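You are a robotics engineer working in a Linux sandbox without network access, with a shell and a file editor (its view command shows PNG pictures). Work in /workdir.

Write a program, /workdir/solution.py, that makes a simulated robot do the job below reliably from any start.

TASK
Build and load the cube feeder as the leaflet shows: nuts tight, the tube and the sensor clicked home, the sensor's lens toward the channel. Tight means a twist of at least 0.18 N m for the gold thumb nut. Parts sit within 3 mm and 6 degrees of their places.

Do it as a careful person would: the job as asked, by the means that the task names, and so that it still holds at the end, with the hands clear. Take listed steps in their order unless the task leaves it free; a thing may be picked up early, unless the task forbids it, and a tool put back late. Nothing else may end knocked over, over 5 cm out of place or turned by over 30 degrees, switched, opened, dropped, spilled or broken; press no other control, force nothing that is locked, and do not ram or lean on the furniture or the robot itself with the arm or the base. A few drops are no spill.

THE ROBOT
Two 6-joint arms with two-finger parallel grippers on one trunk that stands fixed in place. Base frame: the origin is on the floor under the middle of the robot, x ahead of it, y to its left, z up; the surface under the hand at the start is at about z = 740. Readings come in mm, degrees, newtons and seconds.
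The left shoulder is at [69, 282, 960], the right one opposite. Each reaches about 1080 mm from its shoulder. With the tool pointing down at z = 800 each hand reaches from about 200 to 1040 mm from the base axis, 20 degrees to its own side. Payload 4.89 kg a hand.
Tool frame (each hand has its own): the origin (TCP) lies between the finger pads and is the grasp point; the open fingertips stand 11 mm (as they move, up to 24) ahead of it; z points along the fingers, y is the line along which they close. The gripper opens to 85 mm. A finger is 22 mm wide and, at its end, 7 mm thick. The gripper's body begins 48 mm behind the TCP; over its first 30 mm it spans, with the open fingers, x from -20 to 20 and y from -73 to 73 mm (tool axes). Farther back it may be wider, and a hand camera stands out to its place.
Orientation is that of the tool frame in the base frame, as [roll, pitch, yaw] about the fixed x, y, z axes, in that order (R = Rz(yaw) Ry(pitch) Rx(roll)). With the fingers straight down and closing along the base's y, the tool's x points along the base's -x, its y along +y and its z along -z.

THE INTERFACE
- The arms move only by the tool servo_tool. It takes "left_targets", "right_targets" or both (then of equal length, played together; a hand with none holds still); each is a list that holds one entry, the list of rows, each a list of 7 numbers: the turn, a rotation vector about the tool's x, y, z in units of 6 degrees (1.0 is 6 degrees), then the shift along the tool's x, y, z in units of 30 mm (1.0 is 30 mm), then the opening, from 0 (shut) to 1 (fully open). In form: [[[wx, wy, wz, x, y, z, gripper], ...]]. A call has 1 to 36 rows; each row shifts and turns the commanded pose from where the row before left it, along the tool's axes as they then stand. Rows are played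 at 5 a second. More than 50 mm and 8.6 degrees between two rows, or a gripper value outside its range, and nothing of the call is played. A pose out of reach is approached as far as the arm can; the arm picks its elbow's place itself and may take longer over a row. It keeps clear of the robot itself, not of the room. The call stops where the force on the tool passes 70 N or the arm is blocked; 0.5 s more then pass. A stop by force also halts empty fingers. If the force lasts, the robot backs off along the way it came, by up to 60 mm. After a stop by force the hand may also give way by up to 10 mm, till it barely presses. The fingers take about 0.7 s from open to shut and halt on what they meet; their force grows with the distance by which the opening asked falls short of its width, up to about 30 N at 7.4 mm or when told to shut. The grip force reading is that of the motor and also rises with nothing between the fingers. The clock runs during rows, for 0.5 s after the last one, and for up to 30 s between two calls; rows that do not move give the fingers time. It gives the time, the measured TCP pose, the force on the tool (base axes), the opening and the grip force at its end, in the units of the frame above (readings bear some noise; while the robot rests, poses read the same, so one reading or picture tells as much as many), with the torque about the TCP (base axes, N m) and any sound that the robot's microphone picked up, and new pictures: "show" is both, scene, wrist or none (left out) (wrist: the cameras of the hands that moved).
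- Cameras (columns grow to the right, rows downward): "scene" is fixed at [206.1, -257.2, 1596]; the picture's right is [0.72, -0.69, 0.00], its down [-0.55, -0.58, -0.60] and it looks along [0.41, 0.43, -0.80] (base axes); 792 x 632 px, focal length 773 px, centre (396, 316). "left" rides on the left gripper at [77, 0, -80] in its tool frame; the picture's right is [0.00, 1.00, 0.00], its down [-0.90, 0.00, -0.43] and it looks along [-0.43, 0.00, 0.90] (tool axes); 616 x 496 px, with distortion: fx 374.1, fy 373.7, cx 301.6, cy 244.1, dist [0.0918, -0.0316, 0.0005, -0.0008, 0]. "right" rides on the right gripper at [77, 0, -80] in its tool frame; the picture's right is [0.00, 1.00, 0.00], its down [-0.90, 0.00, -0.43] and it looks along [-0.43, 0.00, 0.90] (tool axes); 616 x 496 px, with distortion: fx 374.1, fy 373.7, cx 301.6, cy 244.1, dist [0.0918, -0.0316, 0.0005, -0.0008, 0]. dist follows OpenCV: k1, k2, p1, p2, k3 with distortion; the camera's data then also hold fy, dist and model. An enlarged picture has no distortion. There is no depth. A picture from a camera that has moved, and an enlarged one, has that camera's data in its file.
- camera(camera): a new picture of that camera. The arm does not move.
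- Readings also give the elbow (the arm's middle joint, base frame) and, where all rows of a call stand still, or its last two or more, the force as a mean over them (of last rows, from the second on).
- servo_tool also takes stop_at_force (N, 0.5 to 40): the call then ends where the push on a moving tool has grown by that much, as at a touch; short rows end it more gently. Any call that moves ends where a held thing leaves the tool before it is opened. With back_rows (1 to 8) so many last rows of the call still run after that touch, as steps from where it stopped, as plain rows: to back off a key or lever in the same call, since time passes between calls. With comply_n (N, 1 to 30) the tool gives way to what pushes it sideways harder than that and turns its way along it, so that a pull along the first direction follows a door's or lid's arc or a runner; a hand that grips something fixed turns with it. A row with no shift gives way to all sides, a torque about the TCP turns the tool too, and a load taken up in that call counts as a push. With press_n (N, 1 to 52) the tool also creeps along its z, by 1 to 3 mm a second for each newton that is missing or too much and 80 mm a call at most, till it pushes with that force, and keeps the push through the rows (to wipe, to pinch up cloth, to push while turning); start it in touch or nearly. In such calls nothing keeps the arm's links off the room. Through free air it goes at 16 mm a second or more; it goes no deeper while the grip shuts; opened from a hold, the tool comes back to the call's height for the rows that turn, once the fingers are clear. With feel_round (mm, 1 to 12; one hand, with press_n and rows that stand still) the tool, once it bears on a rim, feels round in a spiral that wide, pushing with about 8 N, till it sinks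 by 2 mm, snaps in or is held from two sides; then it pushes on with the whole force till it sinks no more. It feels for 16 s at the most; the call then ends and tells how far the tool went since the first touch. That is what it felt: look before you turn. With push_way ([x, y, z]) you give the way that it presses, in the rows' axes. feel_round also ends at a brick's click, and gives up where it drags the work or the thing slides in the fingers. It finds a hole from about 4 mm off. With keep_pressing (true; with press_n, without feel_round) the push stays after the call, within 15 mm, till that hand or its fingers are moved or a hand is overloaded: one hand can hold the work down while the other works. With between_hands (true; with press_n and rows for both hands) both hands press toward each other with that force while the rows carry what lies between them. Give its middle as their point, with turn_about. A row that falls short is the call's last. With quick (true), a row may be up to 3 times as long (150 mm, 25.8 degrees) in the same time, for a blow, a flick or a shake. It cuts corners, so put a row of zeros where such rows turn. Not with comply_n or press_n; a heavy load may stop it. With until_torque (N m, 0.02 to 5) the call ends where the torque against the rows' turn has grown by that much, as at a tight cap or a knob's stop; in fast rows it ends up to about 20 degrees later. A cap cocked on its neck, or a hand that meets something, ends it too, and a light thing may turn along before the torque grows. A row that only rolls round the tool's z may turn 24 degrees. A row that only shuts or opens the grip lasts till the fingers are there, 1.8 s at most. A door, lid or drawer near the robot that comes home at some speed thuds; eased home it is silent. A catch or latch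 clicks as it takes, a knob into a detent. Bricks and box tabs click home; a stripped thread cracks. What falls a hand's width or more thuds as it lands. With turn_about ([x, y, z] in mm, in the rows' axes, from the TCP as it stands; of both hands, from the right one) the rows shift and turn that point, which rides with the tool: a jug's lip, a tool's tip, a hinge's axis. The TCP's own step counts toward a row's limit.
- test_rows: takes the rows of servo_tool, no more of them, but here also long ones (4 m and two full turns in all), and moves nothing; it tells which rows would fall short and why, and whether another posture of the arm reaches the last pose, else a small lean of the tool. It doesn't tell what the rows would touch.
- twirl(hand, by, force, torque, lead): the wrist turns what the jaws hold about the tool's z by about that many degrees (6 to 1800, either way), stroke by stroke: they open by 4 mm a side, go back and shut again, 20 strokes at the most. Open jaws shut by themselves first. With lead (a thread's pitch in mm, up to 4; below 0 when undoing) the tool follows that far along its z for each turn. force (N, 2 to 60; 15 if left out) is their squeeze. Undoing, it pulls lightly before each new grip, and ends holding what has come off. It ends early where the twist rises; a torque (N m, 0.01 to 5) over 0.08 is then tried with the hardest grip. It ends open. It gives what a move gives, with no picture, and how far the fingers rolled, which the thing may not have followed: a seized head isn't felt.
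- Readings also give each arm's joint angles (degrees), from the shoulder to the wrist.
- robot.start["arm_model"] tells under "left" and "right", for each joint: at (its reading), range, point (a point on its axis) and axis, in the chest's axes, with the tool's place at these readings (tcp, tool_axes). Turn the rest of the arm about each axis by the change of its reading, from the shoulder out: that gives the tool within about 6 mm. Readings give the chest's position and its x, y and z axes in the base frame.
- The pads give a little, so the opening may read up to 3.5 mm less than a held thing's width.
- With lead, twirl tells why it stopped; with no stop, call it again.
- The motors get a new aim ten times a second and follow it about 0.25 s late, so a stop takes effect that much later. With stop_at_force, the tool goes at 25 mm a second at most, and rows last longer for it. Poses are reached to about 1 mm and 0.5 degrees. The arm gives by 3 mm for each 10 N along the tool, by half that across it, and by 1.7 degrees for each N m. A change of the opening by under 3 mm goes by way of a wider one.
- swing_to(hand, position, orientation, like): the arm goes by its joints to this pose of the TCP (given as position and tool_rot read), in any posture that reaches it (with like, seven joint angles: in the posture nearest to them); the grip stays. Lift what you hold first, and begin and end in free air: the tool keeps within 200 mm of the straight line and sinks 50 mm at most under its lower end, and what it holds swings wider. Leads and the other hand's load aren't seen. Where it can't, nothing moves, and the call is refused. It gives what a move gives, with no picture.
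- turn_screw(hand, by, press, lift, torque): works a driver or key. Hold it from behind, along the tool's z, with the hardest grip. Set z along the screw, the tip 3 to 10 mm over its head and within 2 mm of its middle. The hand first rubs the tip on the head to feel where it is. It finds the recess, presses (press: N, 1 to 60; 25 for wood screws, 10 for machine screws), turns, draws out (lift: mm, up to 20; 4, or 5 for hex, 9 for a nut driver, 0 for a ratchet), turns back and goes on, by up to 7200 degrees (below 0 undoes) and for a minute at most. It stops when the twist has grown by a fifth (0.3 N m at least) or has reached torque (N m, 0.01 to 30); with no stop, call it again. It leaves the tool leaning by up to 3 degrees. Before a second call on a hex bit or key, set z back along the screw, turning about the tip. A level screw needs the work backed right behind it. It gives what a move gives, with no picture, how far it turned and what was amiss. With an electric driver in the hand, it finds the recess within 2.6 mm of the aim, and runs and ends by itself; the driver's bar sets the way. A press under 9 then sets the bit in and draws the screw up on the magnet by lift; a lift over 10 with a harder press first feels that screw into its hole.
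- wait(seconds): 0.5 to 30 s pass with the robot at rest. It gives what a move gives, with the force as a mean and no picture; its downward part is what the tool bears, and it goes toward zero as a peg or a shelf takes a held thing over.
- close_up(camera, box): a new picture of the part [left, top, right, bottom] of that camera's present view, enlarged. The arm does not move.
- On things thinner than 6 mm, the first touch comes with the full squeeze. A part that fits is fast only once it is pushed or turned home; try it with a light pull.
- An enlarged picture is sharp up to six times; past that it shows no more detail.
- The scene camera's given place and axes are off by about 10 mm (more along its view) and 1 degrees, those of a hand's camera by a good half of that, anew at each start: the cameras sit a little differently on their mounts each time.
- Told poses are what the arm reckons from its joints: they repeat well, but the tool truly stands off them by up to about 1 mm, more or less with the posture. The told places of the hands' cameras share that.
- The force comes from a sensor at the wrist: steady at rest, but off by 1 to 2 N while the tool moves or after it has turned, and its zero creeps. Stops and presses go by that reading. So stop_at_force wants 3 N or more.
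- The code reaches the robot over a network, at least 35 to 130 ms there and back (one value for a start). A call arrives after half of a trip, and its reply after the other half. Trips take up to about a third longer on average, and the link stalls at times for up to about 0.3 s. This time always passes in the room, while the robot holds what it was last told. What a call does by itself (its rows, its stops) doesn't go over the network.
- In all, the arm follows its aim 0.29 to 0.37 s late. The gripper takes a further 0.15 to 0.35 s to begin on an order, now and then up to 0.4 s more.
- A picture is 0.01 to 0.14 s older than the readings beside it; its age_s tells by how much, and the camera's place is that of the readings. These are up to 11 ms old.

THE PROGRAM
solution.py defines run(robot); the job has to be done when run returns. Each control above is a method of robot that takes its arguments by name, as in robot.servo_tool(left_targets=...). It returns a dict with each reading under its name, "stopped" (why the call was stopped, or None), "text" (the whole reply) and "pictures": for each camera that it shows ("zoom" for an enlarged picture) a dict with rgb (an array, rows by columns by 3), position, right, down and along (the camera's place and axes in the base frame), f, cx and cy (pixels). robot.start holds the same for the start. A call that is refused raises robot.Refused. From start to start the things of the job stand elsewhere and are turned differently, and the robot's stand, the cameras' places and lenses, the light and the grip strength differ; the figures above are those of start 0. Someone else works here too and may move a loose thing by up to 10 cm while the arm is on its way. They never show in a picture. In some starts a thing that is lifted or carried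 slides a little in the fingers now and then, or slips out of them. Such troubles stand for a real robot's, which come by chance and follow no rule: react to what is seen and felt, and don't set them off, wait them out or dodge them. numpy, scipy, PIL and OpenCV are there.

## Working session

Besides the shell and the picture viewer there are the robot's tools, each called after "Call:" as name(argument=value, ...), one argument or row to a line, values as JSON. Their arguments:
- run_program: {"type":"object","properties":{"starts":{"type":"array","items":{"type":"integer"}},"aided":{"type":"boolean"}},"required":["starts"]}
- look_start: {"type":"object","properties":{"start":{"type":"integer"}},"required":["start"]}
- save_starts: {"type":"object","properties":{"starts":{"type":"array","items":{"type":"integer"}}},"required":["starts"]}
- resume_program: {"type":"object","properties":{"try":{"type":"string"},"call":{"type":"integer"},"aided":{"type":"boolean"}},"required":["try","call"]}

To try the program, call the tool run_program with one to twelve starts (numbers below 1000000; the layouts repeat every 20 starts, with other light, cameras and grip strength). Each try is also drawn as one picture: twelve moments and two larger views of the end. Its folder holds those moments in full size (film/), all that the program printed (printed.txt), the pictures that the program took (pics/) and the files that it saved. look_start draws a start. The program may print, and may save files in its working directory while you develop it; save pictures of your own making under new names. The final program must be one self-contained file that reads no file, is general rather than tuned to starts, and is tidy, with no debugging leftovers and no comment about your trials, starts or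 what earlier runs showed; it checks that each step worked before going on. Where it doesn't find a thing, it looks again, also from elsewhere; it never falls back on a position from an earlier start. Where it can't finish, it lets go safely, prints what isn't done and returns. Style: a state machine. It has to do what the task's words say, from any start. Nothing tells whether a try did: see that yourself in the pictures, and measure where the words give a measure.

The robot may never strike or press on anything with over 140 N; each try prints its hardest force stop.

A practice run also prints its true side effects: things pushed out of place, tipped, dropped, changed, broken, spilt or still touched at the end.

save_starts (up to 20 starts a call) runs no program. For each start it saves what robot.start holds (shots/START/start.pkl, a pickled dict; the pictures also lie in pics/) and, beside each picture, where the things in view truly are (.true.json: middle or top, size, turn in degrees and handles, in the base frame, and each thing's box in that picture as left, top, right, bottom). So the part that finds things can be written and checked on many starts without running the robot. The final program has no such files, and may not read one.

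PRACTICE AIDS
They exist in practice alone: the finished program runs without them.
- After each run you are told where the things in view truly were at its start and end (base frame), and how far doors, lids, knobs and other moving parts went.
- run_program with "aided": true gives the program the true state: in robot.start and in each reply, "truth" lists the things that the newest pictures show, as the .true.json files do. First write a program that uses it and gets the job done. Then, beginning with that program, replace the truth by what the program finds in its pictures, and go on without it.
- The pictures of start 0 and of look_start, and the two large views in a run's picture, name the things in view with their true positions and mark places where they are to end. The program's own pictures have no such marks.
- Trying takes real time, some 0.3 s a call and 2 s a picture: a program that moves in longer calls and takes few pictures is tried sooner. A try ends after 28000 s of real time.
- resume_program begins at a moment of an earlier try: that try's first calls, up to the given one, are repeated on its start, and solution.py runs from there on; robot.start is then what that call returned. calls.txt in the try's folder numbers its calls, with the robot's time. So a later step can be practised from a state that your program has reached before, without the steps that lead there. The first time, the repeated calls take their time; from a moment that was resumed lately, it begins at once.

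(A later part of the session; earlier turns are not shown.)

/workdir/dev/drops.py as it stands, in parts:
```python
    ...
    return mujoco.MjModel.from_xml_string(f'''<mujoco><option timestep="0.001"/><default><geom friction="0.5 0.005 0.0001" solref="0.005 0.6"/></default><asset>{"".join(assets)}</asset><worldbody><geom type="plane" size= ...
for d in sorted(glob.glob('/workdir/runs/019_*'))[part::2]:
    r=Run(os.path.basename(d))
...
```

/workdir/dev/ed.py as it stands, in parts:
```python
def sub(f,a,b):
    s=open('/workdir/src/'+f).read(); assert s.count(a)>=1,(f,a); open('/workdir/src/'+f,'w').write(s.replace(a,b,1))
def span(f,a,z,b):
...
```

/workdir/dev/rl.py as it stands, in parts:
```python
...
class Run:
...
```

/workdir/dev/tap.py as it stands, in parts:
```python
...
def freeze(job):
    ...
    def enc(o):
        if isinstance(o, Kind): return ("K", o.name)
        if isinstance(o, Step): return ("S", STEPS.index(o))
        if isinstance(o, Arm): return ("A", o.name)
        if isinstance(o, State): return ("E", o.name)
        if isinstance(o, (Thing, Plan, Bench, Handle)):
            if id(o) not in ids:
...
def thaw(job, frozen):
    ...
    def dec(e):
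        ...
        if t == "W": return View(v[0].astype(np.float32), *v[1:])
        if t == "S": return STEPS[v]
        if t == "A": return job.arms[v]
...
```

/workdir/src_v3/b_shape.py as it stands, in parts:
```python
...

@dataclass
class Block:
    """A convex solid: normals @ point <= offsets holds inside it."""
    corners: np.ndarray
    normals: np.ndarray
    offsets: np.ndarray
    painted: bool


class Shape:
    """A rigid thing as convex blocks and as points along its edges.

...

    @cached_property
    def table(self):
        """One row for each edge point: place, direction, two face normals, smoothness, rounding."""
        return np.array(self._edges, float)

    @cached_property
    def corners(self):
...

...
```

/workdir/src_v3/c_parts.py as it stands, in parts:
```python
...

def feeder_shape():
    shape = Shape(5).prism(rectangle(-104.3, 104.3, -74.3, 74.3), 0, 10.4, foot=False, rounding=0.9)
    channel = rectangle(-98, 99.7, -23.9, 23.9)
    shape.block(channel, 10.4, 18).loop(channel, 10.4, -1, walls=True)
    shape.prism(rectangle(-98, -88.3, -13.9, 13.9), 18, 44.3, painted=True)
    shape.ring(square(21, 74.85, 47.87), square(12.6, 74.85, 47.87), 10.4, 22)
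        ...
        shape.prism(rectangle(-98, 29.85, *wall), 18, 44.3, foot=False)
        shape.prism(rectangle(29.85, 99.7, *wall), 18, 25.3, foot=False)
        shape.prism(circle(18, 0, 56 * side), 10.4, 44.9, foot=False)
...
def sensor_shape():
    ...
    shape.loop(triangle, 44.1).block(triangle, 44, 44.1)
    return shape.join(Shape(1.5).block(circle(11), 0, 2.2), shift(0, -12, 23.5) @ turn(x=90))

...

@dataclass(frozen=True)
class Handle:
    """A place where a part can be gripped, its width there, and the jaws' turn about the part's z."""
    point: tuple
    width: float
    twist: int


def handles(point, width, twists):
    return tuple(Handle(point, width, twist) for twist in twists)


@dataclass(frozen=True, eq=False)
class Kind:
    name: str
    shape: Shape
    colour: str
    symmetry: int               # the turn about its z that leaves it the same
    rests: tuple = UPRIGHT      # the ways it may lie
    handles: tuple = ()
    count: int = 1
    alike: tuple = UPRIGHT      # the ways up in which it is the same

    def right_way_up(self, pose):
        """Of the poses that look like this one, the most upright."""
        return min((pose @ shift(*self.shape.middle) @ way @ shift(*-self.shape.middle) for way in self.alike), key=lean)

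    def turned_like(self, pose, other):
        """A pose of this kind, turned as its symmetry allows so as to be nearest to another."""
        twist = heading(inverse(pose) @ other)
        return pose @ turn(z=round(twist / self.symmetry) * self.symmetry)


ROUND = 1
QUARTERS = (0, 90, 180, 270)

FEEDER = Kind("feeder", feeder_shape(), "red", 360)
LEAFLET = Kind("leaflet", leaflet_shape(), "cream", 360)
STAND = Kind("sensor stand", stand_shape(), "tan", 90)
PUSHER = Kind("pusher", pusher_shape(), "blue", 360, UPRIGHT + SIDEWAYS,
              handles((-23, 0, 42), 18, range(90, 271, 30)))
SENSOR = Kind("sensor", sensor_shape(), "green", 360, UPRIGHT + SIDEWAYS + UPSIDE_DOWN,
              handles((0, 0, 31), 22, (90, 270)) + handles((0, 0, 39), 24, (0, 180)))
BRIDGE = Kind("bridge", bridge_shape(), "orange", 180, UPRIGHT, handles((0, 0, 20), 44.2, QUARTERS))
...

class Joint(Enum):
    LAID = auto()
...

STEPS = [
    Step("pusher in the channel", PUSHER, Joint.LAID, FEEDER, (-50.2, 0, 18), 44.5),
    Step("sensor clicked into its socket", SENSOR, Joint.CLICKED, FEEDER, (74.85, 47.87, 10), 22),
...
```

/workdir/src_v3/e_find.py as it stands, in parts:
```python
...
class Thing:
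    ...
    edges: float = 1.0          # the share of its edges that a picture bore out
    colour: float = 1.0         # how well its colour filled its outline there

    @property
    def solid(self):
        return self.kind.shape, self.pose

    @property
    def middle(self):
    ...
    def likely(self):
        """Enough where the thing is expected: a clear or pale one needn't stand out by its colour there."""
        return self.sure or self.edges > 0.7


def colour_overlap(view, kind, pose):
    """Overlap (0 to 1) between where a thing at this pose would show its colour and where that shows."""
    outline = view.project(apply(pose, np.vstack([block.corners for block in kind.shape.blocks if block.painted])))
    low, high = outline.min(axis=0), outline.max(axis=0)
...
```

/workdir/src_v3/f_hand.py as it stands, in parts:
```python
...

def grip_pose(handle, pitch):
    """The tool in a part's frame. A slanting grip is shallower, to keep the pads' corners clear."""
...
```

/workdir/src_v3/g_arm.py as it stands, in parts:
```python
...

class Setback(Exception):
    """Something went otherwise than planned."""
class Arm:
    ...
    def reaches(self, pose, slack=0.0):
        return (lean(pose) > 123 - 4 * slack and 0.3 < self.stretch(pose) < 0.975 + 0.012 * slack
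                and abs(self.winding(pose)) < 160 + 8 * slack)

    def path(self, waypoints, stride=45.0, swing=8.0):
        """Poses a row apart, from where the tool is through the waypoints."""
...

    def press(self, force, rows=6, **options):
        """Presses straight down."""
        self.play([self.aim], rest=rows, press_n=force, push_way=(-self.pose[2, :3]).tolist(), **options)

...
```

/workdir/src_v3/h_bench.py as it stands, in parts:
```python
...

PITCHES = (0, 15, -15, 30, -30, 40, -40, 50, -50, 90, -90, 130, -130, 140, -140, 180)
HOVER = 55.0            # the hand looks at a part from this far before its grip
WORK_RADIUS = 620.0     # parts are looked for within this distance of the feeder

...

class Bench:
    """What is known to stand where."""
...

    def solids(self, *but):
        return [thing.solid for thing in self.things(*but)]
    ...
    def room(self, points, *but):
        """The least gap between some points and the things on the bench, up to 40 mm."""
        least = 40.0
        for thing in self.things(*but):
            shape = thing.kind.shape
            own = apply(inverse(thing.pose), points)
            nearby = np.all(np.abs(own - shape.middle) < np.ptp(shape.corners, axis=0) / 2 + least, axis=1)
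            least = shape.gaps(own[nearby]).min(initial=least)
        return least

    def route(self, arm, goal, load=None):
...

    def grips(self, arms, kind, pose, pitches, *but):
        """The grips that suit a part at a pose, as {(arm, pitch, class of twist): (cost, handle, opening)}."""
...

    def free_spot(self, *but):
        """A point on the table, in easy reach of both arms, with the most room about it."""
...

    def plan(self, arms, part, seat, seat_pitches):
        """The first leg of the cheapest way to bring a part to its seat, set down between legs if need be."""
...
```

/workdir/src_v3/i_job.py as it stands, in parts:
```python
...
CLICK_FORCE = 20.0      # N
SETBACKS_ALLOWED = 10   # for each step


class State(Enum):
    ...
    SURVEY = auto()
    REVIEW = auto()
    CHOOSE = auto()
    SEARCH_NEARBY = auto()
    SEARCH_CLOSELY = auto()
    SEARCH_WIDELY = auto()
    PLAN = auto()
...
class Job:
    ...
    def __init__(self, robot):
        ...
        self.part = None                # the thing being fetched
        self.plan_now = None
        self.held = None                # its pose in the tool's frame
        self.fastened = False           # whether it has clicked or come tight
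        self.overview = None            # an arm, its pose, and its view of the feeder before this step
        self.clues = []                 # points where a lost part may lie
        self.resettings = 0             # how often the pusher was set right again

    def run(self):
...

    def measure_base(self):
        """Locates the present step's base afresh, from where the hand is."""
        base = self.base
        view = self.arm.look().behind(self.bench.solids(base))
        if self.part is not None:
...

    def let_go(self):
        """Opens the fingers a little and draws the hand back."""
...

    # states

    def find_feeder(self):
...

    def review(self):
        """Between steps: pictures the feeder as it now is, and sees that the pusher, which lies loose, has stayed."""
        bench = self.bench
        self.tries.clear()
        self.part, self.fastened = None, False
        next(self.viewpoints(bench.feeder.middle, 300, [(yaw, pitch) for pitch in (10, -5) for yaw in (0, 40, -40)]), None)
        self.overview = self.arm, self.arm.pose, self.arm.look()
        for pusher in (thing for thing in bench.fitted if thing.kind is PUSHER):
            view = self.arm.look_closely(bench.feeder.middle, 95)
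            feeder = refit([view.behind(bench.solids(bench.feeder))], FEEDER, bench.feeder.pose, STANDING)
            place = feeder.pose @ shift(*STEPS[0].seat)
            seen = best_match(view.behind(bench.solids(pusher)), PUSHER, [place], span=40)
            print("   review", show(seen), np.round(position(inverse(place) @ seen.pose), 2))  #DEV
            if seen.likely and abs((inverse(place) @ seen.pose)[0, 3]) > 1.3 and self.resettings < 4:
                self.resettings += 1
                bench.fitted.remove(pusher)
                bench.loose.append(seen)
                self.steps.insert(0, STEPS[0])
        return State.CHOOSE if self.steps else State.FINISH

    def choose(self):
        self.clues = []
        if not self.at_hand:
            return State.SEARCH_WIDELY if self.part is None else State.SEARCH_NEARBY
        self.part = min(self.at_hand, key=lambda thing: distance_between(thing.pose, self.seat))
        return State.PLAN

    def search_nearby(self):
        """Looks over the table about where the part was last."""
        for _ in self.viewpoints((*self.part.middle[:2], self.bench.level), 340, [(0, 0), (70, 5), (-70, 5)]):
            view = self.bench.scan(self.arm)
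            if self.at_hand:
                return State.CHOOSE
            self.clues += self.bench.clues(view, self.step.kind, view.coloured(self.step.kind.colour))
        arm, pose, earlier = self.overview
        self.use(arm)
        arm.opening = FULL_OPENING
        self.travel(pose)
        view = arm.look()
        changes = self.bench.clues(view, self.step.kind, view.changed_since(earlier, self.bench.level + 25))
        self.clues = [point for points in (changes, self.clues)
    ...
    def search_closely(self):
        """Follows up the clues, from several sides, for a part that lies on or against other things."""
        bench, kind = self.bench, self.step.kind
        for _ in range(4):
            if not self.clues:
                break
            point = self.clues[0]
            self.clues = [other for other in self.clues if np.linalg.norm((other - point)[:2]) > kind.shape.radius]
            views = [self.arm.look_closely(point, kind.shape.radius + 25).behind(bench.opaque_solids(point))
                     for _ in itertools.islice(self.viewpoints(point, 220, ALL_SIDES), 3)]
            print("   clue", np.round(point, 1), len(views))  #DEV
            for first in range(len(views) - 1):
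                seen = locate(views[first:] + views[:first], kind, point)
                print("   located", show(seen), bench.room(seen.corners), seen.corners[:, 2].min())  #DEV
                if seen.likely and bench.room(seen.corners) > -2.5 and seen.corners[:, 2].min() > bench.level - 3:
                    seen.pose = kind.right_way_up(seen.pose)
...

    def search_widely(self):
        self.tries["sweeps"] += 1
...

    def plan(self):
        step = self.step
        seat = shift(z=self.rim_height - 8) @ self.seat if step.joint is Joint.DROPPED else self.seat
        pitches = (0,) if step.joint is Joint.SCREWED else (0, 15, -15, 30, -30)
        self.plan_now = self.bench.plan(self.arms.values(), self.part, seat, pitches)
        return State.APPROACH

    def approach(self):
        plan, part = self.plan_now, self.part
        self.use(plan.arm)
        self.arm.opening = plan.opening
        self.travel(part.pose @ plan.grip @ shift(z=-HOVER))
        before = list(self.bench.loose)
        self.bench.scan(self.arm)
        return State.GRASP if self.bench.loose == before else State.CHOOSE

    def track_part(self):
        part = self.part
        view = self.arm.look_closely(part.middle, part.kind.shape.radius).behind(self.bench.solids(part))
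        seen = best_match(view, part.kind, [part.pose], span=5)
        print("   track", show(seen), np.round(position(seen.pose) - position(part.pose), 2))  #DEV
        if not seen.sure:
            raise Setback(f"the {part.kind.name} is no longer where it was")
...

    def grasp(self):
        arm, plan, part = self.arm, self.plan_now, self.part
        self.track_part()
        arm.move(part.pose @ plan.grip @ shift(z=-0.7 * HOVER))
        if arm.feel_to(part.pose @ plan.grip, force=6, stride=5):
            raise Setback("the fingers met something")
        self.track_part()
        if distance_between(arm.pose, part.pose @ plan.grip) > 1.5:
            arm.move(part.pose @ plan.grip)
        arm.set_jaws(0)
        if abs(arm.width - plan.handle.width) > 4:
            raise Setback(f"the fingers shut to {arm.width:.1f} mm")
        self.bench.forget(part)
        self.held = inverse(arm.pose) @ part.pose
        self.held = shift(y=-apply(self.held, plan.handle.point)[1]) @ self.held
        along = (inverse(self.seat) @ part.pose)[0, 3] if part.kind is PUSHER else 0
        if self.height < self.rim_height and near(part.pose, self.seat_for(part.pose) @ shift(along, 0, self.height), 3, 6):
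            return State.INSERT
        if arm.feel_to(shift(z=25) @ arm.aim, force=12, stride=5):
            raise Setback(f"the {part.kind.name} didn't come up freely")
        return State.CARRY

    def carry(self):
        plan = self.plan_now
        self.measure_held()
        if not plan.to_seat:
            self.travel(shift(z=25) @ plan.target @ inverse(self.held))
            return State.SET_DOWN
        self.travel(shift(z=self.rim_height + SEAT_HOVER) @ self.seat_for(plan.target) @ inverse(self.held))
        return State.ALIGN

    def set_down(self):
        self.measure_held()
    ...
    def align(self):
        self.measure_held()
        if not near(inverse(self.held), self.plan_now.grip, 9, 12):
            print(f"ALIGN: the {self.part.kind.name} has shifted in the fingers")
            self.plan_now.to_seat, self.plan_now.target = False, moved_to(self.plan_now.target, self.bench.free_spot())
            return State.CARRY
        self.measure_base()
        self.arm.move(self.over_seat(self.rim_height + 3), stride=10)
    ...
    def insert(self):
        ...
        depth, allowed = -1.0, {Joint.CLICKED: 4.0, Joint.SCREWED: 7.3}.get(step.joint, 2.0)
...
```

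```bash
cd /workdir/dev && cat > e1.py <<'E'
from ed import *
sub('c_parts.py','Shape(1.5).block(circle(11), 0, 2.2)','Shape(1.5).block(circle(11), 0, 0.1)')
span('c_parts.py','@dataclass(frozen=True)\nclass Handle','class Joint','''@dataclass(frozen=True)
class Handle:
    """A place where a part can be gripped."""
    point: tuple
    width: float
    twist: int      # the jaws' turn about the part's z
    roll: int       # 90 where they close along its z
    flat: float     # how far from the point a pad still has a hold


def handles(points, width, twists, roll=0, flat=0.0):
    return tuple(Handle(point, width, twist, roll, flat) for point in points for twist in twists)


@dataclass(frozen=True, eq=False)
class Kind:
    name: str
    shape: Shape
    colour: str
    symmetry: int               # the turn about its z that leaves it the same
    rests: tuple = UPRIGHT      # the ways it may lie
    alike: tuple = UPRIGHT      # the ways up in which it is the same
    count: int = 1
    handles: tuple = ()         # by which it is fitted
    spare_handles: tuple = ()   # by which it is freed or stood up

    def same_poses(self, pose):
        """The poses that look like this one."""
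        return [pose @ shift(*self.shape.middle) @ way @ turn(z=twist) @ shift(*-self.shape.middle)
                for way in self.alike for twist in range(0, 360, max(self.symmetry, 30))]

    def right_way_up(self, pose):
        """Of the poses that look like this one, the most upright; a round thing gets a level y axis."""
        pose = min(self.same_poses(pose), key=lambda same: round(lean(same), 3))
        return pose @ turn(z=np.degrees(np.arctan2(pose[2, 1], pose[2, 0]))) if self.symmetry == ROUND else pose

    def turned_like(self, pose, other):
        """A pose of this kind, turned as its symmetry allows so as to be nearest to another."""
        twist = heading(inverse(pose) @ other)
        return pose @ turn(z=round(twist / self.symmetry) * self.symmetry)


ROUND = 1
ALONG_Y, ALONG_X = (0, 180), (90, 270)
QUARTERS = ALONG_Y + ALONG_X

FEEDER = Kind("feeder", feeder_shape(), "red", 360)
LEAFLET = Kind("leaflet", leaflet_shape(), "cream", 360)
STAND = Kind("sensor stand", stand_shape(), "tan", 90)
PUSHER = Kind("pusher", pusher_shape(), "blue", 360, UPRIGHT + SIDEWAYS,
              handles=handles([(-23, 0, 42)], 18, range(90, 271, 30)),
              spare_handles=handles([(x, 0, 12) for x in (-22, 0, 22)], 25, ALONG_Y, flat=7)
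              + handles([(x, 0, 12) for x in (2, 22)], 24, ALONG_Y, roll=90, flat=7)
              + handles([(-23, 0, 42)], 18, QUARTERS))
SENSOR = Kind("sensor", sensor_shape(), "green", 360, UPRIGHT + SIDEWAYS + UPSIDE_DOWN,
              handles=handles([(0, 0, 31)], 22, ALONG_X) + handles([(0, 0, 39)], 24, ALONG_Y),
              spare_handles=handles([(0, 0, 23), (0, 0, 35)], 22, ALONG_X, flat=5)
              + handles([(0, 0, 23), (0, 0, 35)], 24, ALONG_Y, flat=5) + handles([(0, 0, 22)], 44, ALONG_Y, roll=90))
BRIDGE = Kind("bridge", bridge_shape(), "orange", 180, UPRIGHT,
              handles=handles([(0, 0, 20)], 44.2, QUARTERS),
              spare_handles=handles([(0, y, 4) for y in (-56, -28, 0, 28, 56)], 50, ALONG_X)
              + handles([(0, 0, 20)], 44.2, QUARTERS))
NUT = Kind("nut", nut_shape(), "gold", ROUND, UPRIGHT + SIDEWAYS[2:3] + UPSIDE_DOWN, count=2,
           handles=handles([(0, 0, 13.5)], 25.5, range(0, 360, 30)),
           spare_handles=handles([(0, 0, 7), (0, 0, 12)], 25.5, range(0, 360, 30)))
TUBE = Kind("tube", tube_shape(), "glass", 90, UPRIGHT + SIDEWAYS[:1], UPRIGHT + UPSIDE_DOWN,
            handles=handles([(0, 0, 44)], 34.2, QUARTERS),
            spare_handles=handles([(0, 0, z) for z in (14, 31, 48)], 34.2, QUARTERS, flat=9)
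            + handles([(0, 0, 31)], 62, ALONG_Y, roll=90, flat=9))
CUBES = [Kind(f"{name} cube", cube_shape(), colour, 90, UPRIGHT, UPRIGHT + SIDEWAYS + UPSIDE_DOWN,
              handles=handles([(0, 0, 21)], 25, QUARTERS),
              spare_handles=handles([(0, 0, 12.5)], 25, QUARTERS, flat=9))
         for name, colour in (("purple", "purple"), ("white", "cream"), ("pink", "pink"))]
WEIGHT = Kind("weight", weight_shape(), "black", 90, UPRIGHT + SIDEWAYS[:1],
              handles=handles([(0, 0, 36)], 16, range(0, 360, 45)),
              spare_handles=handles([(0, 0, 9)], 25, QUARTERS, flat=5) + handles([(0, 0, 36)], 16, QUARTERS)
              + handles([(0, 0, 22.25)], 44.5, ALONG_Y, roll=90))
LOOSE_KINDS = [PUSHER, SENSOR, BRIDGE, NUT, STAND, TUBE, *CUBES, WEIGHT]


''')
span('f_hand.py','def grip_pose',None,'''@dataclass(frozen=True, eq=False)
class Grip:
    pose: np.ndarray        # the tool in the part's frame
    width: float
    flaw: float             # what speaks against it


def grip_on(handle, pitch, depth, offset=0.0, flaw=0.0):
    """The grip with the fingertips so deep past a handle's point, and the pads so far to one side of it."""
    return Grip(shift(*handle.point) @ turn(z=handle.twist) @ turn(x=handle.roll) @ POINTING_DOWN @ turn(y=pitch)
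                @ shift(offset, 0, depth - fingertip(handle.width)), handle.width, flaw)


def fitting_grips(kind, pitches):
    """The grips by which a part goes to its seat. A slanting one is shallower, to keep the pads' corners clear."""
    return [grip_on(handle, pitch, 9 - 6 * abs(np.sin(np.radians(2 * pitch))))
            for pitch in pitches for handle in kind.handles]


@lru_cache(maxsize=None)
def spare_grips(kind):
    """The grips from all sides in which nothing but the pads touches the part."""
    grips = [grip_on(handle, pitch, depth, offset, max(9 - depth - handle.flat, 0) / 3 + abs(offset) / 4
                     + np.linalg.norm(handle.point - kind.shape.middle) / 15)
             for handle in kind.spare_handles for pitch in range(0, 360, 10)
             for depth, offset in ((8, 0), (5, 0), (2.5, 0), (2.5, 4), (2.5, -4), (-2, 0), (-6, 0))
             if depth + handle.flat >= 2.5]
    return [grip for grip in grips if kind.shape.gaps(apply(grip.pose, gripper_points(round(grip.width) + 2))).min() > 0]


''')
sub('g_arm.py','''    def path(self''','''    def effort(self, pose):
        """How awkward a pose is for this arm."""
        return (self.winding(pose) / 130) ** 2 + 10 * max(self.stretch(pose) - 0.88, 0)

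    def path(self''')
span('h_bench.py','PITCHES =','HOVER =','')
span('h_bench.py','@dataclass\nclass Plan','class Bench','''@dataclass
class Plan:
    """How a part is to be taken, and where to."""
    arm: Arm
    grip: Grip
    opening: int
    way_out: np.ndarray     # the shift that frees the part
    target: np.ndarray      # the part's pose at the end


''')
span('h_bench.py','    def grips(self','    def free_spot','''    def access(self, arms, tool, width, part):
        """For the fingers at a pose about a part so wide: their best opening, and the cost to each arm that can."""
        closed = round(width)
        if apply(tool, gripper_points(closed, closed + 24))[:, 2].min() < self.level + 0.8:
            return None, {}
        way = [tool, tool @ shift(z=-HOVER / 2), tool @ shift(z=-HOVER)]
        if self.room(apply(tool, gripper_points(closed, closed + 9)), part) < LEAST_ROOM:
            return None, {}
        able = [arm for arm in arms if all(map(arm.reaches, way)) and arm.posture(tool)[1][2] > self.level + 85]
        rooms = {closed + spare: self.room(np.vstack([apply(step, gripper_points(closed, closed + spare)) for step in way]),
                                           part) for spare in (24, 16, 9)}
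        opening = max(rooms, key=lambda width: min(rooms[width], (width - closed) / 2))
        return opening, {arm: arm.effort(tool) + max(10 - rooms[opening], 0) / 3
                         for arm in able if rooms[opening] >= LEAST_ROOM}

    def way_out(self, part, tool):
        """The shift that takes a part clear of what it lies among; None if there is none."""
        points, back = apply(part.pose, part.kind.shape.table[:, :3]), -tool[:3, 2]
        least = min(self.room(points, part), 0) - 1
        for way in (np.array([0, 0, 25.0]), 30 * back, 45 * unit(back * (1, 1, 0)) + (0, 0, 3)):
            places = [way * share for share in (0.25, 0.5, 0.75)] + [way + (0, 0, rise) for rise in range(0, 50, 8)]
            if self.room(np.vstack([points + place for place in places]), part) > least:
                return way
        return None

''')
span('h_bench.py','    def plan(self',None,'''    def plan(self, arms, part, grips, targets):
        """The cheapest way to bring a part to one of some poses by one of some grips; None if there is none."""
        targets = np.array([same for target in targets for same in part.kind.same_poses(target)])
        options = sorted(((grip.flaw + (360 - lean(part.pose @ grip.pose) - lean(target @ grip.pose)) / 12, grip, target)
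                          for grip in grips if lean(part.pose @ grip.pose) > LEAST_LEAN
                          for target in targets[targets[:, 2] @ grip.pose[:, 2] < np.cos(np.radians(LEAST_LEAN))]),
                         key=lambda option: option[0])
        known, best, lowest = {}, None, np.inf

        def access(tool, width):
            key = width, np.round(tool + 1000, 2).tobytes()
            if key not in known:
                known[key] = self.access(arms, tool, width, part)
            return known[key]

        for flaw, grip, target in options:
            if flaw >= lowest:
                break
            opening, takes = access(part.pose @ grip.pose, grip.width)
            for arm, take in takes.items():
                if flaw + take < lowest:
                    cost = flaw + take + access(target @ grip.pose, grip.width)[1].get(arm, np.inf)
                    if cost < lowest and (way := self.way_out(part, part.pose @ grip.pose)) is not None:
                        best, lowest = Plan(arm, grip, opening, way, target), cost
        return best

    def plan_relay(self, arms, part):
        """A way to set a part down on a free spot, as nearly upright as can be; None if there is none."""
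        kind, spot = part.kind, shift(*self.free_spot(part))
        for _, rests in itertools.groupby(kind.rests, lambda rest: round(lean(rest))):
            targets = [spot @ way for rest in rests for way in turnings(kind, resting(kind, rest), 45)]
            if plan := self.plan(arms, part, spare_grips(kind), targets):
                return plan
        return None


''')
sub('h_bench.py','WORK_RADIUS =','LEAST_ROOM = 1.5        # between the fingers and what they pass\nWORK_RADIUS =')
sub('g_arm.py','class Setback','LEAST_LEAN = 123     # of the tool\'s z from the upward vertical\n\n\nclass Setback')
sub('g_arm.py','lean(pose) > 123 -','lean(pose) > LEAST_LEAN -')
sub('h_bench.py','''        least = 40.0
        for thing in self.things(*but):
            shape = thing.kind.shape
            own = apply(inverse(thing.pose), points)
            nearby = np.all(np.abs(own - shape.middle) < np.ptp(shape.corners, axis=0) / 2 + least, axis=1)
            least = shape.gaps(own[nearby]).min(initial=least)
''','''        least = 40.0
        for thing in self.things(*but):
            shape = thing.kind.shape
            own = apply(inverse(thing.pose), points)
            nearby = np.all(np.abs(own - shape.middle) < shape.size / 2 + least, axis=1)
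            if nearby.any():
                least = shape.gaps(own[nearby]).min(initial=least)
''')
sub('b_shape.py','''    @cached_property
    def radius''','''    @cached_property
    def size(self):
        return np.ptp(self.corners, axis=0)

    @cached_property
    def radius''')
E
python e1.py
sed -i 's/if isinstance(o, (Thing, Plan, Bench, Handle)):/if isinstance(o, (Thing, Plan, Bench, Handle, Grip)):/' tap.py
cat > t24.py <<'E'
from rl import *
import sys,time
part=int(sys.argv[1]); only=sys.argv[3:]; every=int(sys.argv[2])
o=pickle.load(open(f'/tmp/drops{part}.pkl','rb')); runs={}; out=[]
for i,(name,n,k,E) in enumerate(o):
    if (only and k.split()[-1] not in only) or i%every: continue
    r=runs.get(name) or runs.setdefault(name,Run(name)); j=r.job(n); K=KINDS[k]; b=j.bench; step=j.step; arms=list(j.arms.values())
    E=K.right_way_up(E); t=Thing(K,E); b.loose.append(t); j.part=t
    seat=shift(z=j.rim_height-8)@j.seat if step.joint is Joint.DROPPED else j.seat
    res=[]; t0=time.time()
    if np.linalg.norm((E-j.seat)[:2,3])<3 and lean(E)<6 and E[2,3]<j.seat[2,3]+j.rim_height-2: res=['in']
    else:
      for leg in range(5):
        if b.plan(arms,t,fitting_grips(K,(0,) if K is NUT else (0,15,-15,30,-30)),[seat]): res.append('seat'); break
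        p=b.plan_relay(arms,t)
        if p is None: res.append('NONE'); break
        t.pose=K.right_way_up(p.target); res.append(round(lean(t.pose)))
      else: res.append('LOOP')
    out.append((part,i,name,n,k,E,res,time.time()-t0,apply(inverse(b.feeder.pose),apply(E,K.shape.middle))))
pickle.dump(out,open(f'/tmp/t24_{part}.pkl','wb'))
E
cat > t24b.py <<'E'
from rl import *
o=sum((pickle.load(open(f'/tmp/t24_{p}.pkl','rb')) for p in (0,1)),[])
for k in sorted({x[4].split()[-1] for x in o}):
    z=[x for x in o if x[4].split()[-1]==k]
    print(k,len(z),dict(Counter(' '.join(map(str,x[6])) for x in z)),'time mean %.1f max %.1f'%(np.mean([x[7] for x in z]),max(x[7] for x in z)))
    print('    ','; '.join('%d/%d %s L%d'%(x[0],x[1],np.round(x[8]).astype(int),lean(x[5])) for x in z if x[6][-1] in('NONE','LOOP')).replace('  ',' '))
E
time (OMP_NUM_THREADS=1 timeout 560 python t24.py 0 5 & OMP_NUM_THREADS=1 timeout 560 python t24.py 1 5; wait); python t24b.py
```

```text
bridge 24 {'seat': 24} time mean 0.1 max 0.3
     
cube 63 {'in': 19, 'seat': 39, 'NONE': 3, '0 seat': 2} time mean 0.2 max 0.9
     0/395 [39 50 23] L0; 1/245 [-1 0 63] L6; 1/255 [49 -3 35] L26
nut 38 {'0 seat': 12, 'seat': 6, '180 90 0 seat': 2, '90 0 seat': 16, 'NONE': 2} time mean 2.5 max 4.6
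     1/185 [ 77 -42 23] L89; 1/325 [54 6 27] L9
pusher 24 {'in': 7, 'seat': 13, '0 seat': 4} time mean 0.2 max 1.0
     
sensor 24 {'90 0 seat': 8, 'in': 7, '0 seat': 6, 'seat': 2, 'NONE': 1} time mean 0.5 max 1.3
     1/440 [35 40 22] L89
tube 21 {'seat': 7, '0 seat': 13, 'in': 1} time mean 0.7 max 2.6
     
weight 14 {'in': 6, 'NONE': 1, 'seat': 4, '0 seat': 1, '90 0 seat': 2} time mean 0.4 max 1.7
     0/135 [40 27 49] L38
real	1m21.172s
user	2m26.097s
sys	0m0.313s
```

```bash
cd /workdir/dev && time (OMP_NUM_THREADS=1 timeout 570 python t24.py 0 1 & OMP_NUM_THREADS=1 timeout 570 python t24.py 1 1; wait); python t24b.py
```

```text
bridge 112 {'seat': 106, 'NONE': 6} time mean 0.1 max 1.3
     0/34 [-159  20  11] L179; 0/38 [-157  46  11] L179; 0/173 [ -42 -140  11] L179; 0/314 [-111 -90  17] L167; 0/317 [ -95 -116  11] L179; 0/461 [-56 73 37] L144
cube 294 {'in': 105, '0 seat': 7, 'NONE': 16, 'seat': 166} time mean 0.1 max 1.3
     0/87 [ 0 1 55] L6; 0/88 [ 5 0 31] L0; 0/89 [28 60 23] L0; 0/114 [-76 41 23] L0; 0/364 [ 6 1 31] L0; 0/389 [ 0 -1 63] L6; 0/395 [39 50 23] L0; 0/398 [45 58 23] L0; 0/402 [36 44 23] L0; 1/84 [ 6 1 31] L0; 1/236 [ 3 0 31] L0; 1/245 [-1 0 63] L6; 1/249 [-1 0 63] L6; 1/255 [49 -3 35] L26; 1/372 [ 3 0 31] L0; 1/512 [ 3 0 30] L0
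nut 210 {'180 90 0 seat': 19, '90 0 seat': 73, '0 seat': 64, 'seat': 30, 'NONE': 24} time mean 2.8 max 6.9
     0/56 [ 5 88 7] L179; 0/183 [ 46 -50 18] L179; 0/194 [ 45 -37 18] L0; 0/206 [65 87 7] L0; 0/336 [-97 179 13] L89; 0/342 [43 38 18] L0; 0/347 [34 1 25] L179; 0/462 [-47 -55 23] L89; 1/54 [-51 -38 18] L0; 1/185 [ 77 -42 23] L89; 1/191 [ 65 124 13] L89; 1/192 [ 35 176 13] L89; 1/193 [28 41 23] L89; 1/194 [ 9 -88  7] L179; 1/197 [ 48 -43 18] L179; 1/199 [-48 88 13] L89; 1/203 [ 76 -149  13] L89; 1/208 [32 38 21] L41; 1/325 [54 6 27] L9; 1/329 [43 -5 26] L8; 1/342 [-46 177 13] L89; 1/343 [38 54 23] L89; 1/344 [-55 175 13] L89; 1/474 [ 84 -87 13] L89
pusher 112 {'in': 28, '0 seat': 15, 'seat': 57, '90 0 seat': 12} time mean 0.3 max 1.8
     
sensor 112 {'90 0 seat': 36, '180 90 0 seat': 1, '0 seat': 26, 'in': 38, 'seat': 4, 'NONE': 5, '90 90 90 90 90 LOOP': 2} time mean 0.5 max 2.4
     0/307 [27 40 22] L89; 0/443 [35 48 21] L89; 1/296 [30 40 22] L89; 1/301 [-105 112  12] L90; 1/304 [-88 111 12] L90; 1/307 [28 37 30] L46; 1/440 [35 40 22] L89
tube 98 {'seat': 51, '0 seat': 43, 'in': 3, 'NONE': 1} time mean 0.5 max 2.3
     1/217 [68 -7 41] L89
weight 98 {'in': 41, '90 0 seat': 14, '0 seat': 21, 'NONE': 2, 'seat': 20} time mean 0.4 max 2.1
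     0/135 [40 27 49] L38; 1/552 [ 43 -33 30] L68
real	7m11.489s
user	13m38.711s
sys	0m0.562s
```

```bash
cd /workdir && ls start0 start0/pics shots/0 shots/0/pics; python - <<'E'
import json,glob
for f in glob.glob('/workdir/shots/0/pics/*scene*.true.json')[:1]:
    d=json.load(open(f)); 
    for t in (d if isinstance(d,list) else d.get('things',d)): print(str(t)[:260])
E
```

```text
shots/0:
pics
start.pkl

shots/0/pics:
000_left.json
000_left.png
000_left.true.json
000_right.json
000_right.png
000_right.true.json
000_scene.json
000_scene.png
000_scene.true.json

start0:
pics

start0/pics:
000_left.json
000_left.png
000_right.json
000_right.png
000_scene.json
000_scene.png
{'name': 'blue pusher', 'centre': [532.0, 277.0, 765.0], 'size': [70.0, 25.0, 50.0], 'yaw': -168.0, 'tilt': 0, 'foot_top_z': [740.0, 790.0], 'box': [285, 294, 334, 354]}
{'name': 'orange bridge', 'centre': [774.0, 337.0, 751.0], 'size': [50.0, 140.0, 22.0], 'yaw': 29.0, 'tilt': 0, 'foot_top_z': [740.0, 762.0], 'box': [361, 194, 460, 241]}
{'name': 'purple cube', 'centre': [716.0, -4.0, 752.0], 'size': [25.0, 25.0, 25.0], 'yaw': -70.0, 'tilt': 0, 'foot_top_z': [740.0, 765.0], 'box': [550, 361, 578, 393]}
{'name': 'white cube', 'centre': [839.0, 123.0, 752.0], 'size': [25.0, 25.0, 25.0], 'yaw': 33.0, 'tilt': 0, 'foot_top_z': [740.0, 765.0], 'box': [538, 256, 560, 284]}
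{'name': 'pink cube', 'centre': [673.0, -59.0, 752.0], 'size': [25.0, 25.0, 25.0], 'yaw': 73.0, 'tilt': 0, 'foot_top_z': [740.0, 765.0], 'box': [560, 409, 592, 442]}
{'name': 'steel weight', 'centre': [470.0, 130.0, 762.0], 'size': [25.0, 25.0, 45.0], 'yaw': 9.0, 'tilt': 0, 'foot_top_z': [740.0, 785.0], 'box': [333, 408, 362, 444]}
{'name': 'gold thumb nut', 'centre': [807.0, 219.0, 747.0], 'size': [26.0, 26.0, 15.0], 'yaw': -107.0, 'tilt': 0, 'foot_top_z': [740.0, 755.0], 'box': [474, 237, 493, 255]}
{'name': 'gold thumb nut', 'centre': [500.0, 17.0, 747.0], 'size': [26.0, 26.0, 15.0], 'yaw': 39.0, 'tilt': 0, 'foot_top_z': [740.0, 755.0], 'box': [419, 463, 442, 487]}
{'name': 'magazine tube', 'centre': [638.0, -249.0, 771.0], 'size': [34.0, 34.0, 62.0], 'yaw': 133.0, 'tilt': 0, 'foot_top_z': [740.0, 802.0], 'box': [672, 524, 727, 578]}
{'name': 'green sensor', 'centre': [679.0, 438.0, 762.0], 'size': [22.0, 24.0, 44.0], 'yaw': -127.0, 'tilt': 0, 'foot_top_z': [740.0, 784.0], 'box': [307, 189, 326, 218]}
{'name': 'sensor stand', 'centre': [665.0, 505.0, 748.0], 'size': [50.0, 50.0, 17.0], 'yaw': -90.0, 'tilt': 0, 'foot_top_z': [740.0, 757.0], 'box': [261, 179, 307, 213]}
```

View /workdir/start0/pics/000_scene.png

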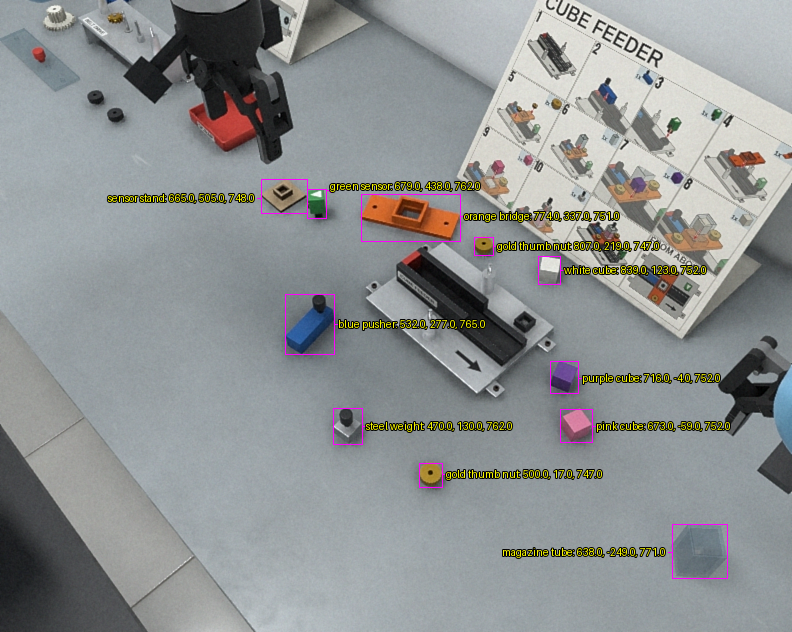

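```bash
cd /workdir/dev && cat > e2.py <<'E'
from ed import *
J='i_job.py'
sub('c_parts.py','"orange", 180, UPRIGHT,','"orange", 180, UPRIGHT + SIDEWAYS[2:3] + UPSIDE_DOWN,')
sub('c_parts.py','STEPS = [\n','''PUSHER_PLACE = -51.4    # its middle, as the leaflet shows it
PUSHER_LEAD = 1.3       # it is set this much nearer to the tube, where it checks the first cube's bounce
SHOVE = Step("first cube shoved under the tube", PUSHER, Joint.LAID, FEEDER, (PUSHER_PLACE + 2.6, 0, 18), 44.5)
STEPS = [
''')
sub('c_parts.py','(-50.2, 0, 18)','(PUSHER_PLACE + PUSHER_LEAD, 0, 18)')
sub(J,'    REVIEW = auto()\n','    REVIEW = auto()\n    CHECK_PUSHER = auto()\n    CHECK_CUBE = auto()\n    NUDGE_CUBE = auto()\n')
sub(J,'''        self.plan_now = None
''','''        self.plan_now = None
        self.relaying = False           # whether it goes to a free spot first, for a better grip
''')
sub(J,'''        self.resettings = 0             # how often the pusher was set right again
''','''        self.corrections = Counter()    # how often each kind was set right again
''')
sub(J,'SETBACKS_ALLOWED = 10   # for each step\n','SETBACKS_ALLOWED = 12   # for each step\nCORRECTIONS_ALLOWED = 4\n')
sub(J,'''    @property
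    def base(self):
        return next(thing for thing in self.bench.things() if thing.kind is self.step.base)

''','''    @property
    def base(self):
        return self.bench.built(self.step.base)

''')
sub('h_bench.py','    def solids(self','''    def built(self, kind):
        """The feeder, or the part of this kind that is fitted to it; None if there is none yet."""
        return next((thing for thing in (self.feeder, *self.fitted) if thing.kind is kind), None)

    def solids(self''')
span(J,'    def measure_base','        view = self.arm.look().behind','''    def measure(self, base):
        """Locates the feeder or the bridge afresh, from where the hand is."""
''')
s=open('/workdir/src/'+J).read().replace('self.measure_base()','self.measure(self.base)'); open('/workdir/src/'+J,'w').write(s)
sub(J,'    def let_go(self)','''    def first_cube_offset(self):
        """How far toward the outlet of its place the first cube stands; None if it doesn't show there."""
        feeder = self.bench.feeder
        angles = [(heading(feeder.pose) + 180 + yaw, pitch) for yaw in (0, -15, 15, -25) for pitch in (-40, -30)]
        for _ in itertools.islice(self.viewpoints(apply(feeder.pose, (0, 0, 115)), 190, angles), 3):
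            self.measure(feeder)
            place = feeder.pose @ shift(z=FLOOR)
            offset = foot_line(self.arm.look_closely(apply(place, (0, 0, 12)), 20), place)
            print("   foot", offset)  #DEV
            if offset is not None:
                return offset
        return None

    def let_go(self)''')
sub('c_parts.py','def feeder_shape','FLOOR = 18      # the height of the channel\'s floor\n\n\ndef feeder_shape')
s=open('/workdir/src/c_parts.py').read().replace('10.4, 18)','10.4, FLOOR)').replace('), 18, 44.3','), FLOOR, 44.3').replace('), 18, 25.3','), FLOOR, 25.3').replace(', 0, 18), 44.5)',', 0, FLOOR), 44.5)'); open('/workdir/src/c_parts.py','w').write(s)
span(J,'    def review(self)','    def search_nearby','''    def review(self):
        """Between steps: pictures the feeder as it now is."""
        self.tries.clear()
        self.part, self.fastened = None, False
        angles = [(yaw, pitch) for pitch in (10, -5) for yaw in (0, 40, -40)]
        next(self.viewpoints(self.bench.feeder.middle, 300, angles), None)
        self.overview = self.arm, self.arm.pose, self.arm.look()
        return State.CHECK_PUSHER if self.bench.fitted else State.CHOOSE

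    def refit_pusher(self, step):
        pusher = self.bench.built(PUSHER)
        self.bench.fitted.remove(pusher)
        self.bench.loose.append(pusher)
        self.steps.insert(0, step)
        return State.CHOOSE

    def check_pusher(self):
        """The pusher lies loose in the channel, so it may have been moved."""
        bench, pusher = self.bench, self.bench.built(PUSHER)
        view = self.arm.look_closely(bench.feeder.middle, 95)
        feeder = refit([view.behind(bench.solids(bench.feeder))], FEEDER, bench.feeder.pose, STANDING)
        place = feeder.pose @ shift(*STEPS[0].seat)
        seen = best_match(view.behind(bench.solids(pusher)), PUSHER, [place], span=40)
        print("   review", show(seen), np.round(position(inverse(place) @ seen.pose), 2))  #DEV
        strayed = abs((inverse(place) @ seen.pose)[0, 3]) > (0.6 if bench.fitted == [pusher] else 1.0)
        if seen.likely and strayed and self.may_correct(PUSHER):
            pusher.pose = seen.pose
            return self.refit_pusher(STEPS[0])
        return State.CHECK_CUBE if bench.built(CUBES[0]) else State.CHOOSE

    def check_cube(self):
        """Nothing holds the lowest cube along the channel, so it may have bounced either way."""
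        offset = self.first_cube_offset() or 0
        if -2.6 < offset < 1.8 or not self.may_correct(CUBES[0]):
            return State.CHOOSE
        return State.NUDGE_CUBE if offset > 0 else self.refit_pusher(SHOVE)

    def nudge_cube(self):
        """Slides one fingertip along the channel's floor, in under the bridge, to push the lowest cube back."""
        bench, arms = self.bench, self.arms.values()
        close_by = bench.feeder, bench.built(BRIDGE), bench.built(CUBES[0])
        pokes = [bench.feeder.pose @ shift(12.8, 0, FLOOR) @ poking_pose(side) for side in (1, -1)]
        choices = [(arm, poke) for poke in pokes for arm in arms
                   if arm.reaches(poke) and bench.room(apply(poke, gripper_points(FULL_OPENING)), *close_by) > 3]
        if not choices:
            print("not right: the first cube is off its place, and out of reach")
            return State.CHOOSE
        arm, poke = min(choices, key=lambda choice: choice[0].effort(choice[1]))
        start = shift(*16 * bench.feeder.pose[:3, 0]) @ poke
        self.use(arm)
        arm.opening = FULL_OPENING
        self.travel(shift(z=20) @ start)
        self.measure(bench.feeder)
        arm.feel_to(shift(z=-2) @ start, force=3)
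        if near(arm.pose, start, 2.5, 2):
            arm.press(3, poses=arm.path([poke], stride=1))
        arm.move(shift(z=2) @ start, shift(z=20) @ start, stride=5)
        return State.CHECK_CUBE

    def choose(self):
        self.clues = []
        if not self.steps:
            return State.FINISH
        if not self.at_hand:
            return State.SEARCH_WIDELY if self.part is None else State.SEARCH_NEARBY
        astray, self.part = self.part is not None, min(self.at_hand, key=lambda thing: distance_between(thing.pose, self.seat))
        return State.INSPECT if astray and self.part.doubtful else State.PLAN

    def inspect(self):
        """A part that seems to lie flat on the table may be propped on something."""
        part = self.part
        self.bench.forget(part)
        self.part = self.look_round(part.middle) or part
        self.part.ranged = True
        self.bench.loose.append(self.part)
        return State.PLAN

''')
sub(J,'    CHOOSE = auto()\n','    CHOOSE = auto()\n    INSPECT = auto()\n')
# helpers
s=open('/workdir/src/'+J).read()
i=s.index('    def refit_pusher'); k=s.index('    def check_pusher'); h=s[i:k]; s=s[:i]+s[k:]
s=s.replace('    # states\n','''    def look_round(self, point):
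        """The present step's part, if pictures from several sides show it near a point; else None."""
        bench, kind = self.bench, self.step.kind
        views = [self.arm.look_closely(point, kind.shape.radius + 25).behind(bench.opaque_solids(point))
                 for _ in itertools.islice(self.viewpoints(point, 220, ALL_SIDES), 3)]
        print("   clue", np.round(point, 1), len(views))  #DEV
        for first in range(len(views) - 1):
            seen = locate(views[first:] + views[:first], kind, point)
            print("   located", show(seen), bench.room(seen.corners), seen.corners[:, 2].min())  #DEV
            if seen.likely and bench.room(seen.corners) > -2.5 and seen.corners[:, 2].min() > bench.level - 3:
                seen.pose, seen.ranged = kind.right_way_up(seen.pose), True
                return seen
        return None

    def may_correct(self, kind):
        self.corrections[kind] += 1
        if self.corrections[kind] > CORRECTIONS_ALLOWED:
            print(f"not right: the {kind.name} stays off its place")
        return self.corrections[kind] <= CORRECTIONS_ALLOWED

'''+h+'    # states\n')
open('/workdir/src/'+J,'w').write(s)
span(J,'        bench, kind = self.bench, self.step.kind\n        for _ in range(4):','    def search_widely','''        for _ in range(4):
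            if not self.clues:
                break
            point = self.clues[0]
            self.clues = [other for other in self.clues
                          if np.linalg.norm((other - point)[:2]) > self.step.kind.shape.radius]
            if seen := self.look_round(point):
                self.bench.loose.append(seen)
                return State.CHOOSE
        return State.SEARCH_WIDELY

''')
sub('e_find.py','''    colour: float = 1.0         # how well its colour filled its outline there
''','''    colour: float = 1.0         # how well its colour filled its outline there
    ranged: bool = False        # whether it was seen from several sides
''')
sub('e_find.py','''        return self.sure or self.edges > 0.7
''','''        return self.sure or self.edges > 0.7

    @property
    def doubtful(self):
        return not self.ranged and self.edges < (0.85 if lean(self.pose) > 5 else 0.75)
''')
span(J,'    def plan(self)','    def track_part','''    def plan(self):
        step, arms = self.step, self.arms.values()
        seat = shift(z=self.rim_height - 8) @ self.seat if step.joint is Joint.DROPPED else self.seat
        grips = fitting_grips(step.kind, (0,) if step.joint is Joint.SCREWED else (0, 15, -15, 30, -30))
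        direct = self.bench.plan(arms, self.part, grips, [seat])
        self.plan_now, self.relaying = direct or self.bench.plan_relay(arms, self.part), direct is None
        self.tries["relays"] += self.relaying
        if self.plan_now is None or self.tries["relays"] > SETBACKS_ALLOWED:
            raise Setback(f"no fit grip on the {step.kind.name} is free and in reach")
        p = self.plan_now; print("   plan", p.arm.name, "pitch %.0f leans %.0f %.0f flaw %.1f width %.0f opening %d to %.0f" % (180 - lean(p.grip.pose), 180 - lean(self.part.pose @ p.grip.pose), 180 - lean(p.target @ p.grip.pose), p.grip.flaw, p.grip.width, p.opening, lean(p.target)), "relay" * self.relaying, np.round(p.way_out) if p.way_out[2] != 25 else "")  #DEV
        return State.APPROACH

    def approach(self):
        plan, part = self.plan_now, self.part
        self.use(plan.arm)
        self.arm.opening = plan.opening
        self.travel(part.pose @ plan.grip.pose @ shift(z=-HOVER))
        before = list(self.bench.loose)
        self.bench.scan(self.arm)
        return State.GRASP if self.bench.loose == before else State.CHOOSE

''')
span(J,'    def grasp(self)','    def set_down','''    def grasp(self):
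        arm, grip, part = self.arm, self.plan_now.grip, self.part
        self.track_part()
        arm.move(part.pose @ grip.pose @ shift(z=-0.7 * HOVER))
        if arm.feel_to(part.pose @ grip.pose, force=6, stride=5) and distance_between(arm.pose, part.pose @ grip.pose) > 2:
            raise Setback("the fingers met something")
        self.track_part()
        if distance_between(arm.pose, part.pose @ grip.pose) > 1.5:
            arm.feel_to(part.pose @ grip.pose)
        arm.set_jaws(0)
        if abs(arm.width - grip.width) > 4:
            raise Setback(f"the fingers shut to {arm.width:.1f} mm")
        self.bench.forget(part)
        self.held = inverse(arm.pose) @ part.pose
        self.held = shift(y=-apply(self.held @ grip.pose, (0, 0, 15))[1]) @ self.held
        along = (inverse(self.seat) @ part.pose)[0, 3] if part.kind is PUSHER else 0
        if self.height < self.rim_height and near(part.pose, self.seat_for(part.pose) @ shift(along, 0, self.height), 3, 6):
            return State.INSERT
        if arm.feel_to(shift(*self.plan_now.way_out) @ arm.aim, force=12, stride=5):
            raise Setback(f"the {part.kind.name} didn't come up freely")
        return State.CARRY

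    def carry(self):
        plan = self.plan_now
        self.measure_held()
        if self.relaying:
            self.travel(shift(z=25) @ plan.target @ inverse(self.held))
            return State.SET_DOWN
        self.travel(shift(z=self.rim_height + SEAT_HOVER) @ self.seat_for(plan.target) @ inverse(self.held))
        return State.ALIGN

''')
sub(J,'self.plan_now.grip, 9, 12)','self.plan_now.grip.pose, 9, 12)')
sub(J,'self.plan_now.to_seat, self.plan_now.target = False,','self.relaying, self.plan_now.target = True,')
sub(J,'grip_pose(NUT.handles[0], 0)','fitting_grips(NUT, [0])[0].pose')
sub(J,'''        if kind is CUBES[0]:
            yaw = heading(self.bench.feeder.pose) + 180
            angles = [(yaw + change, slant) for change in (0, -15, 15, -25) for slant in (-40, -30)]
''','')
sub(J,'''        yaw = heading(self.arm.pose @ POINTING_DOWN)
''','''        if kind is CUBES[0]:
            return None if self.first_cube_offset() is None else Thing(kind, self.seat)
        yaw = heading(self.arm.pose @ POINTING_DOWN)
''')
span(J,'            if kind is CUBES[0]:\n                seat =','                print("   verify face"','            if kind in CUBES:\n')
span(J,'        if step.joint is Joint.DROPPED:\n            if not near','            print(f"VERIFY: the {step.kind.name} is not home','        if not near(seen.pose, seat, 3, 6) or not (self.fastened or step.joint in (Joint.LAID, Joint.DROPPED)):\n')
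sub('g_arm.py','''    def press(self, force, rows=6, **options):
        """Presses straight down."""
        self.play([self.aim], rest=rows,''','''    def press(self, force, poses=None, **options):
        """Presses straight down, on the spot or along some poses."""
        self.play(poses or [self.aim], rest=6,''')
span('f_hand.py','@dataclass(frozen=True, eq=False)\nclass Grip','@dataclass(frozen=True, eq=False)\nclass Grip','''def poking_pose(side, slant=55.0):
    """The open tool aslant, with one fingertip on the level z = 0 and reaching along -x as far as the origin."""
    tip = shift(0, 0, 22 * np.sin(np.radians(slant))) @ POINTING_DOWN @ turn(y=slant)
    return tip @ shift(-11, -side * (FULL_OPENING / 2 + 5), -fingertip(FULL_OPENING))


''')
E
python e2.py; sed -i 's/if isinstance(o, Step): return ("S", STEPS.index(o))/if isinstance(o, Step): return ("S", (STEPS + [SHOVE]).index(o))/; s/if t == "S": return STEPS\[v\]/if t == "S": return (STEPS + [SHOVE])[v]/' tap.py
cat > t25.py <<'E'
from rl import *
for d in sorted(glob.glob('/workdir/runs/019_*')):
    r=Run(os.path.basename(d))
    ns=[s[0] for s in r.L['states'] if s[1]=='REVIEW']
    if len(ns)<8: continue
    j=r.job(ns[7]+1); b=j.bench; close=b.feeder,b.built(BRIDGE),b.built(CUBES[0]); o=[]
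    for side in (1,-1):
        poke=b.feeder.pose@shift(12.8,0,FLOOR)@poking_pose(side); P=apply(poke,gripper_points(85))
        o+=[side,round(b.room(P,*close),1),round(b.room(P),1),[(a.reaches(poke),round(a.effort(poke),1),round(a.posture(poke)[1][2])) for a in j.arms.values()]]
    print(r.name,ns[7],str(o).replace('np.float64','').replace('np.',''))
print(apply(poking_pose(1),[(11,47.5,fingertip(85)),(-11,47.5,fingertip(85)),(0,0,0),(77,0,-80)]))
E
python t25.py
```

```text
019_start10 246 [1, (7.1), (0.0), [(True_, (0.9), 975), (True_, (0.6), 887)], -1, (-2.5), (-2.5), [(False_, (1.8), 971), (True_, (0.6), 890)]]
019_start11 244 [1, (-7.2), (-7.2), [(True_, (0.2), 979), (True_, (0.6), 884)], -1, (-2.9), (-2.9), [(True_, (0.9), 975), (True_, (0.6), 888)]]
019_start4 247 [1, (6.9), (0.0), [(True_, (0.9), 976), (True_, (0.6), 889)], -1, (-2.3), (-2.3), [(False_, (1.8), 972), (True_, (0.6), 892)]]
019_start5 270 [1, (-1.4), (-1.4), [(True_, (0.5), 972), (True_, (0.6), 879)], -1, (-1.8), (-1.8), [(False_, (1.4), 968), (True_, (0.6), 883)]]
019_start6 244 [1, (7.0), (0.0), [(True_, (0.2), 978), (True_, (0.6), 884)], -1, (-2.4), (-2.4), [(True_, (0.9), 975), (True_, (0.6), 888)]]
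019_start7 275 [1, (7.2), (0.0), [(True_, (0.9), 979), (True_, (0.5), 897)], -1, (-1.8), (-1.8), [(False_, (1.7), 976), (True_, (0.5), 899)]]
019_start9 245 [1, (7.5), (-0.1), [(True_, (0.5), 977), (True_, (0.6), 886)], -1, (-1.6), (-1.6), [(False_, (1.3), 974), (True_, (0.6), 890)]]
[[  0.      0.     18.021]
 [ 12.619   0.      0.   ]
 [ 15.394 -47.5    15.372]
 [ 36.761 -47.5   124.333]]
```

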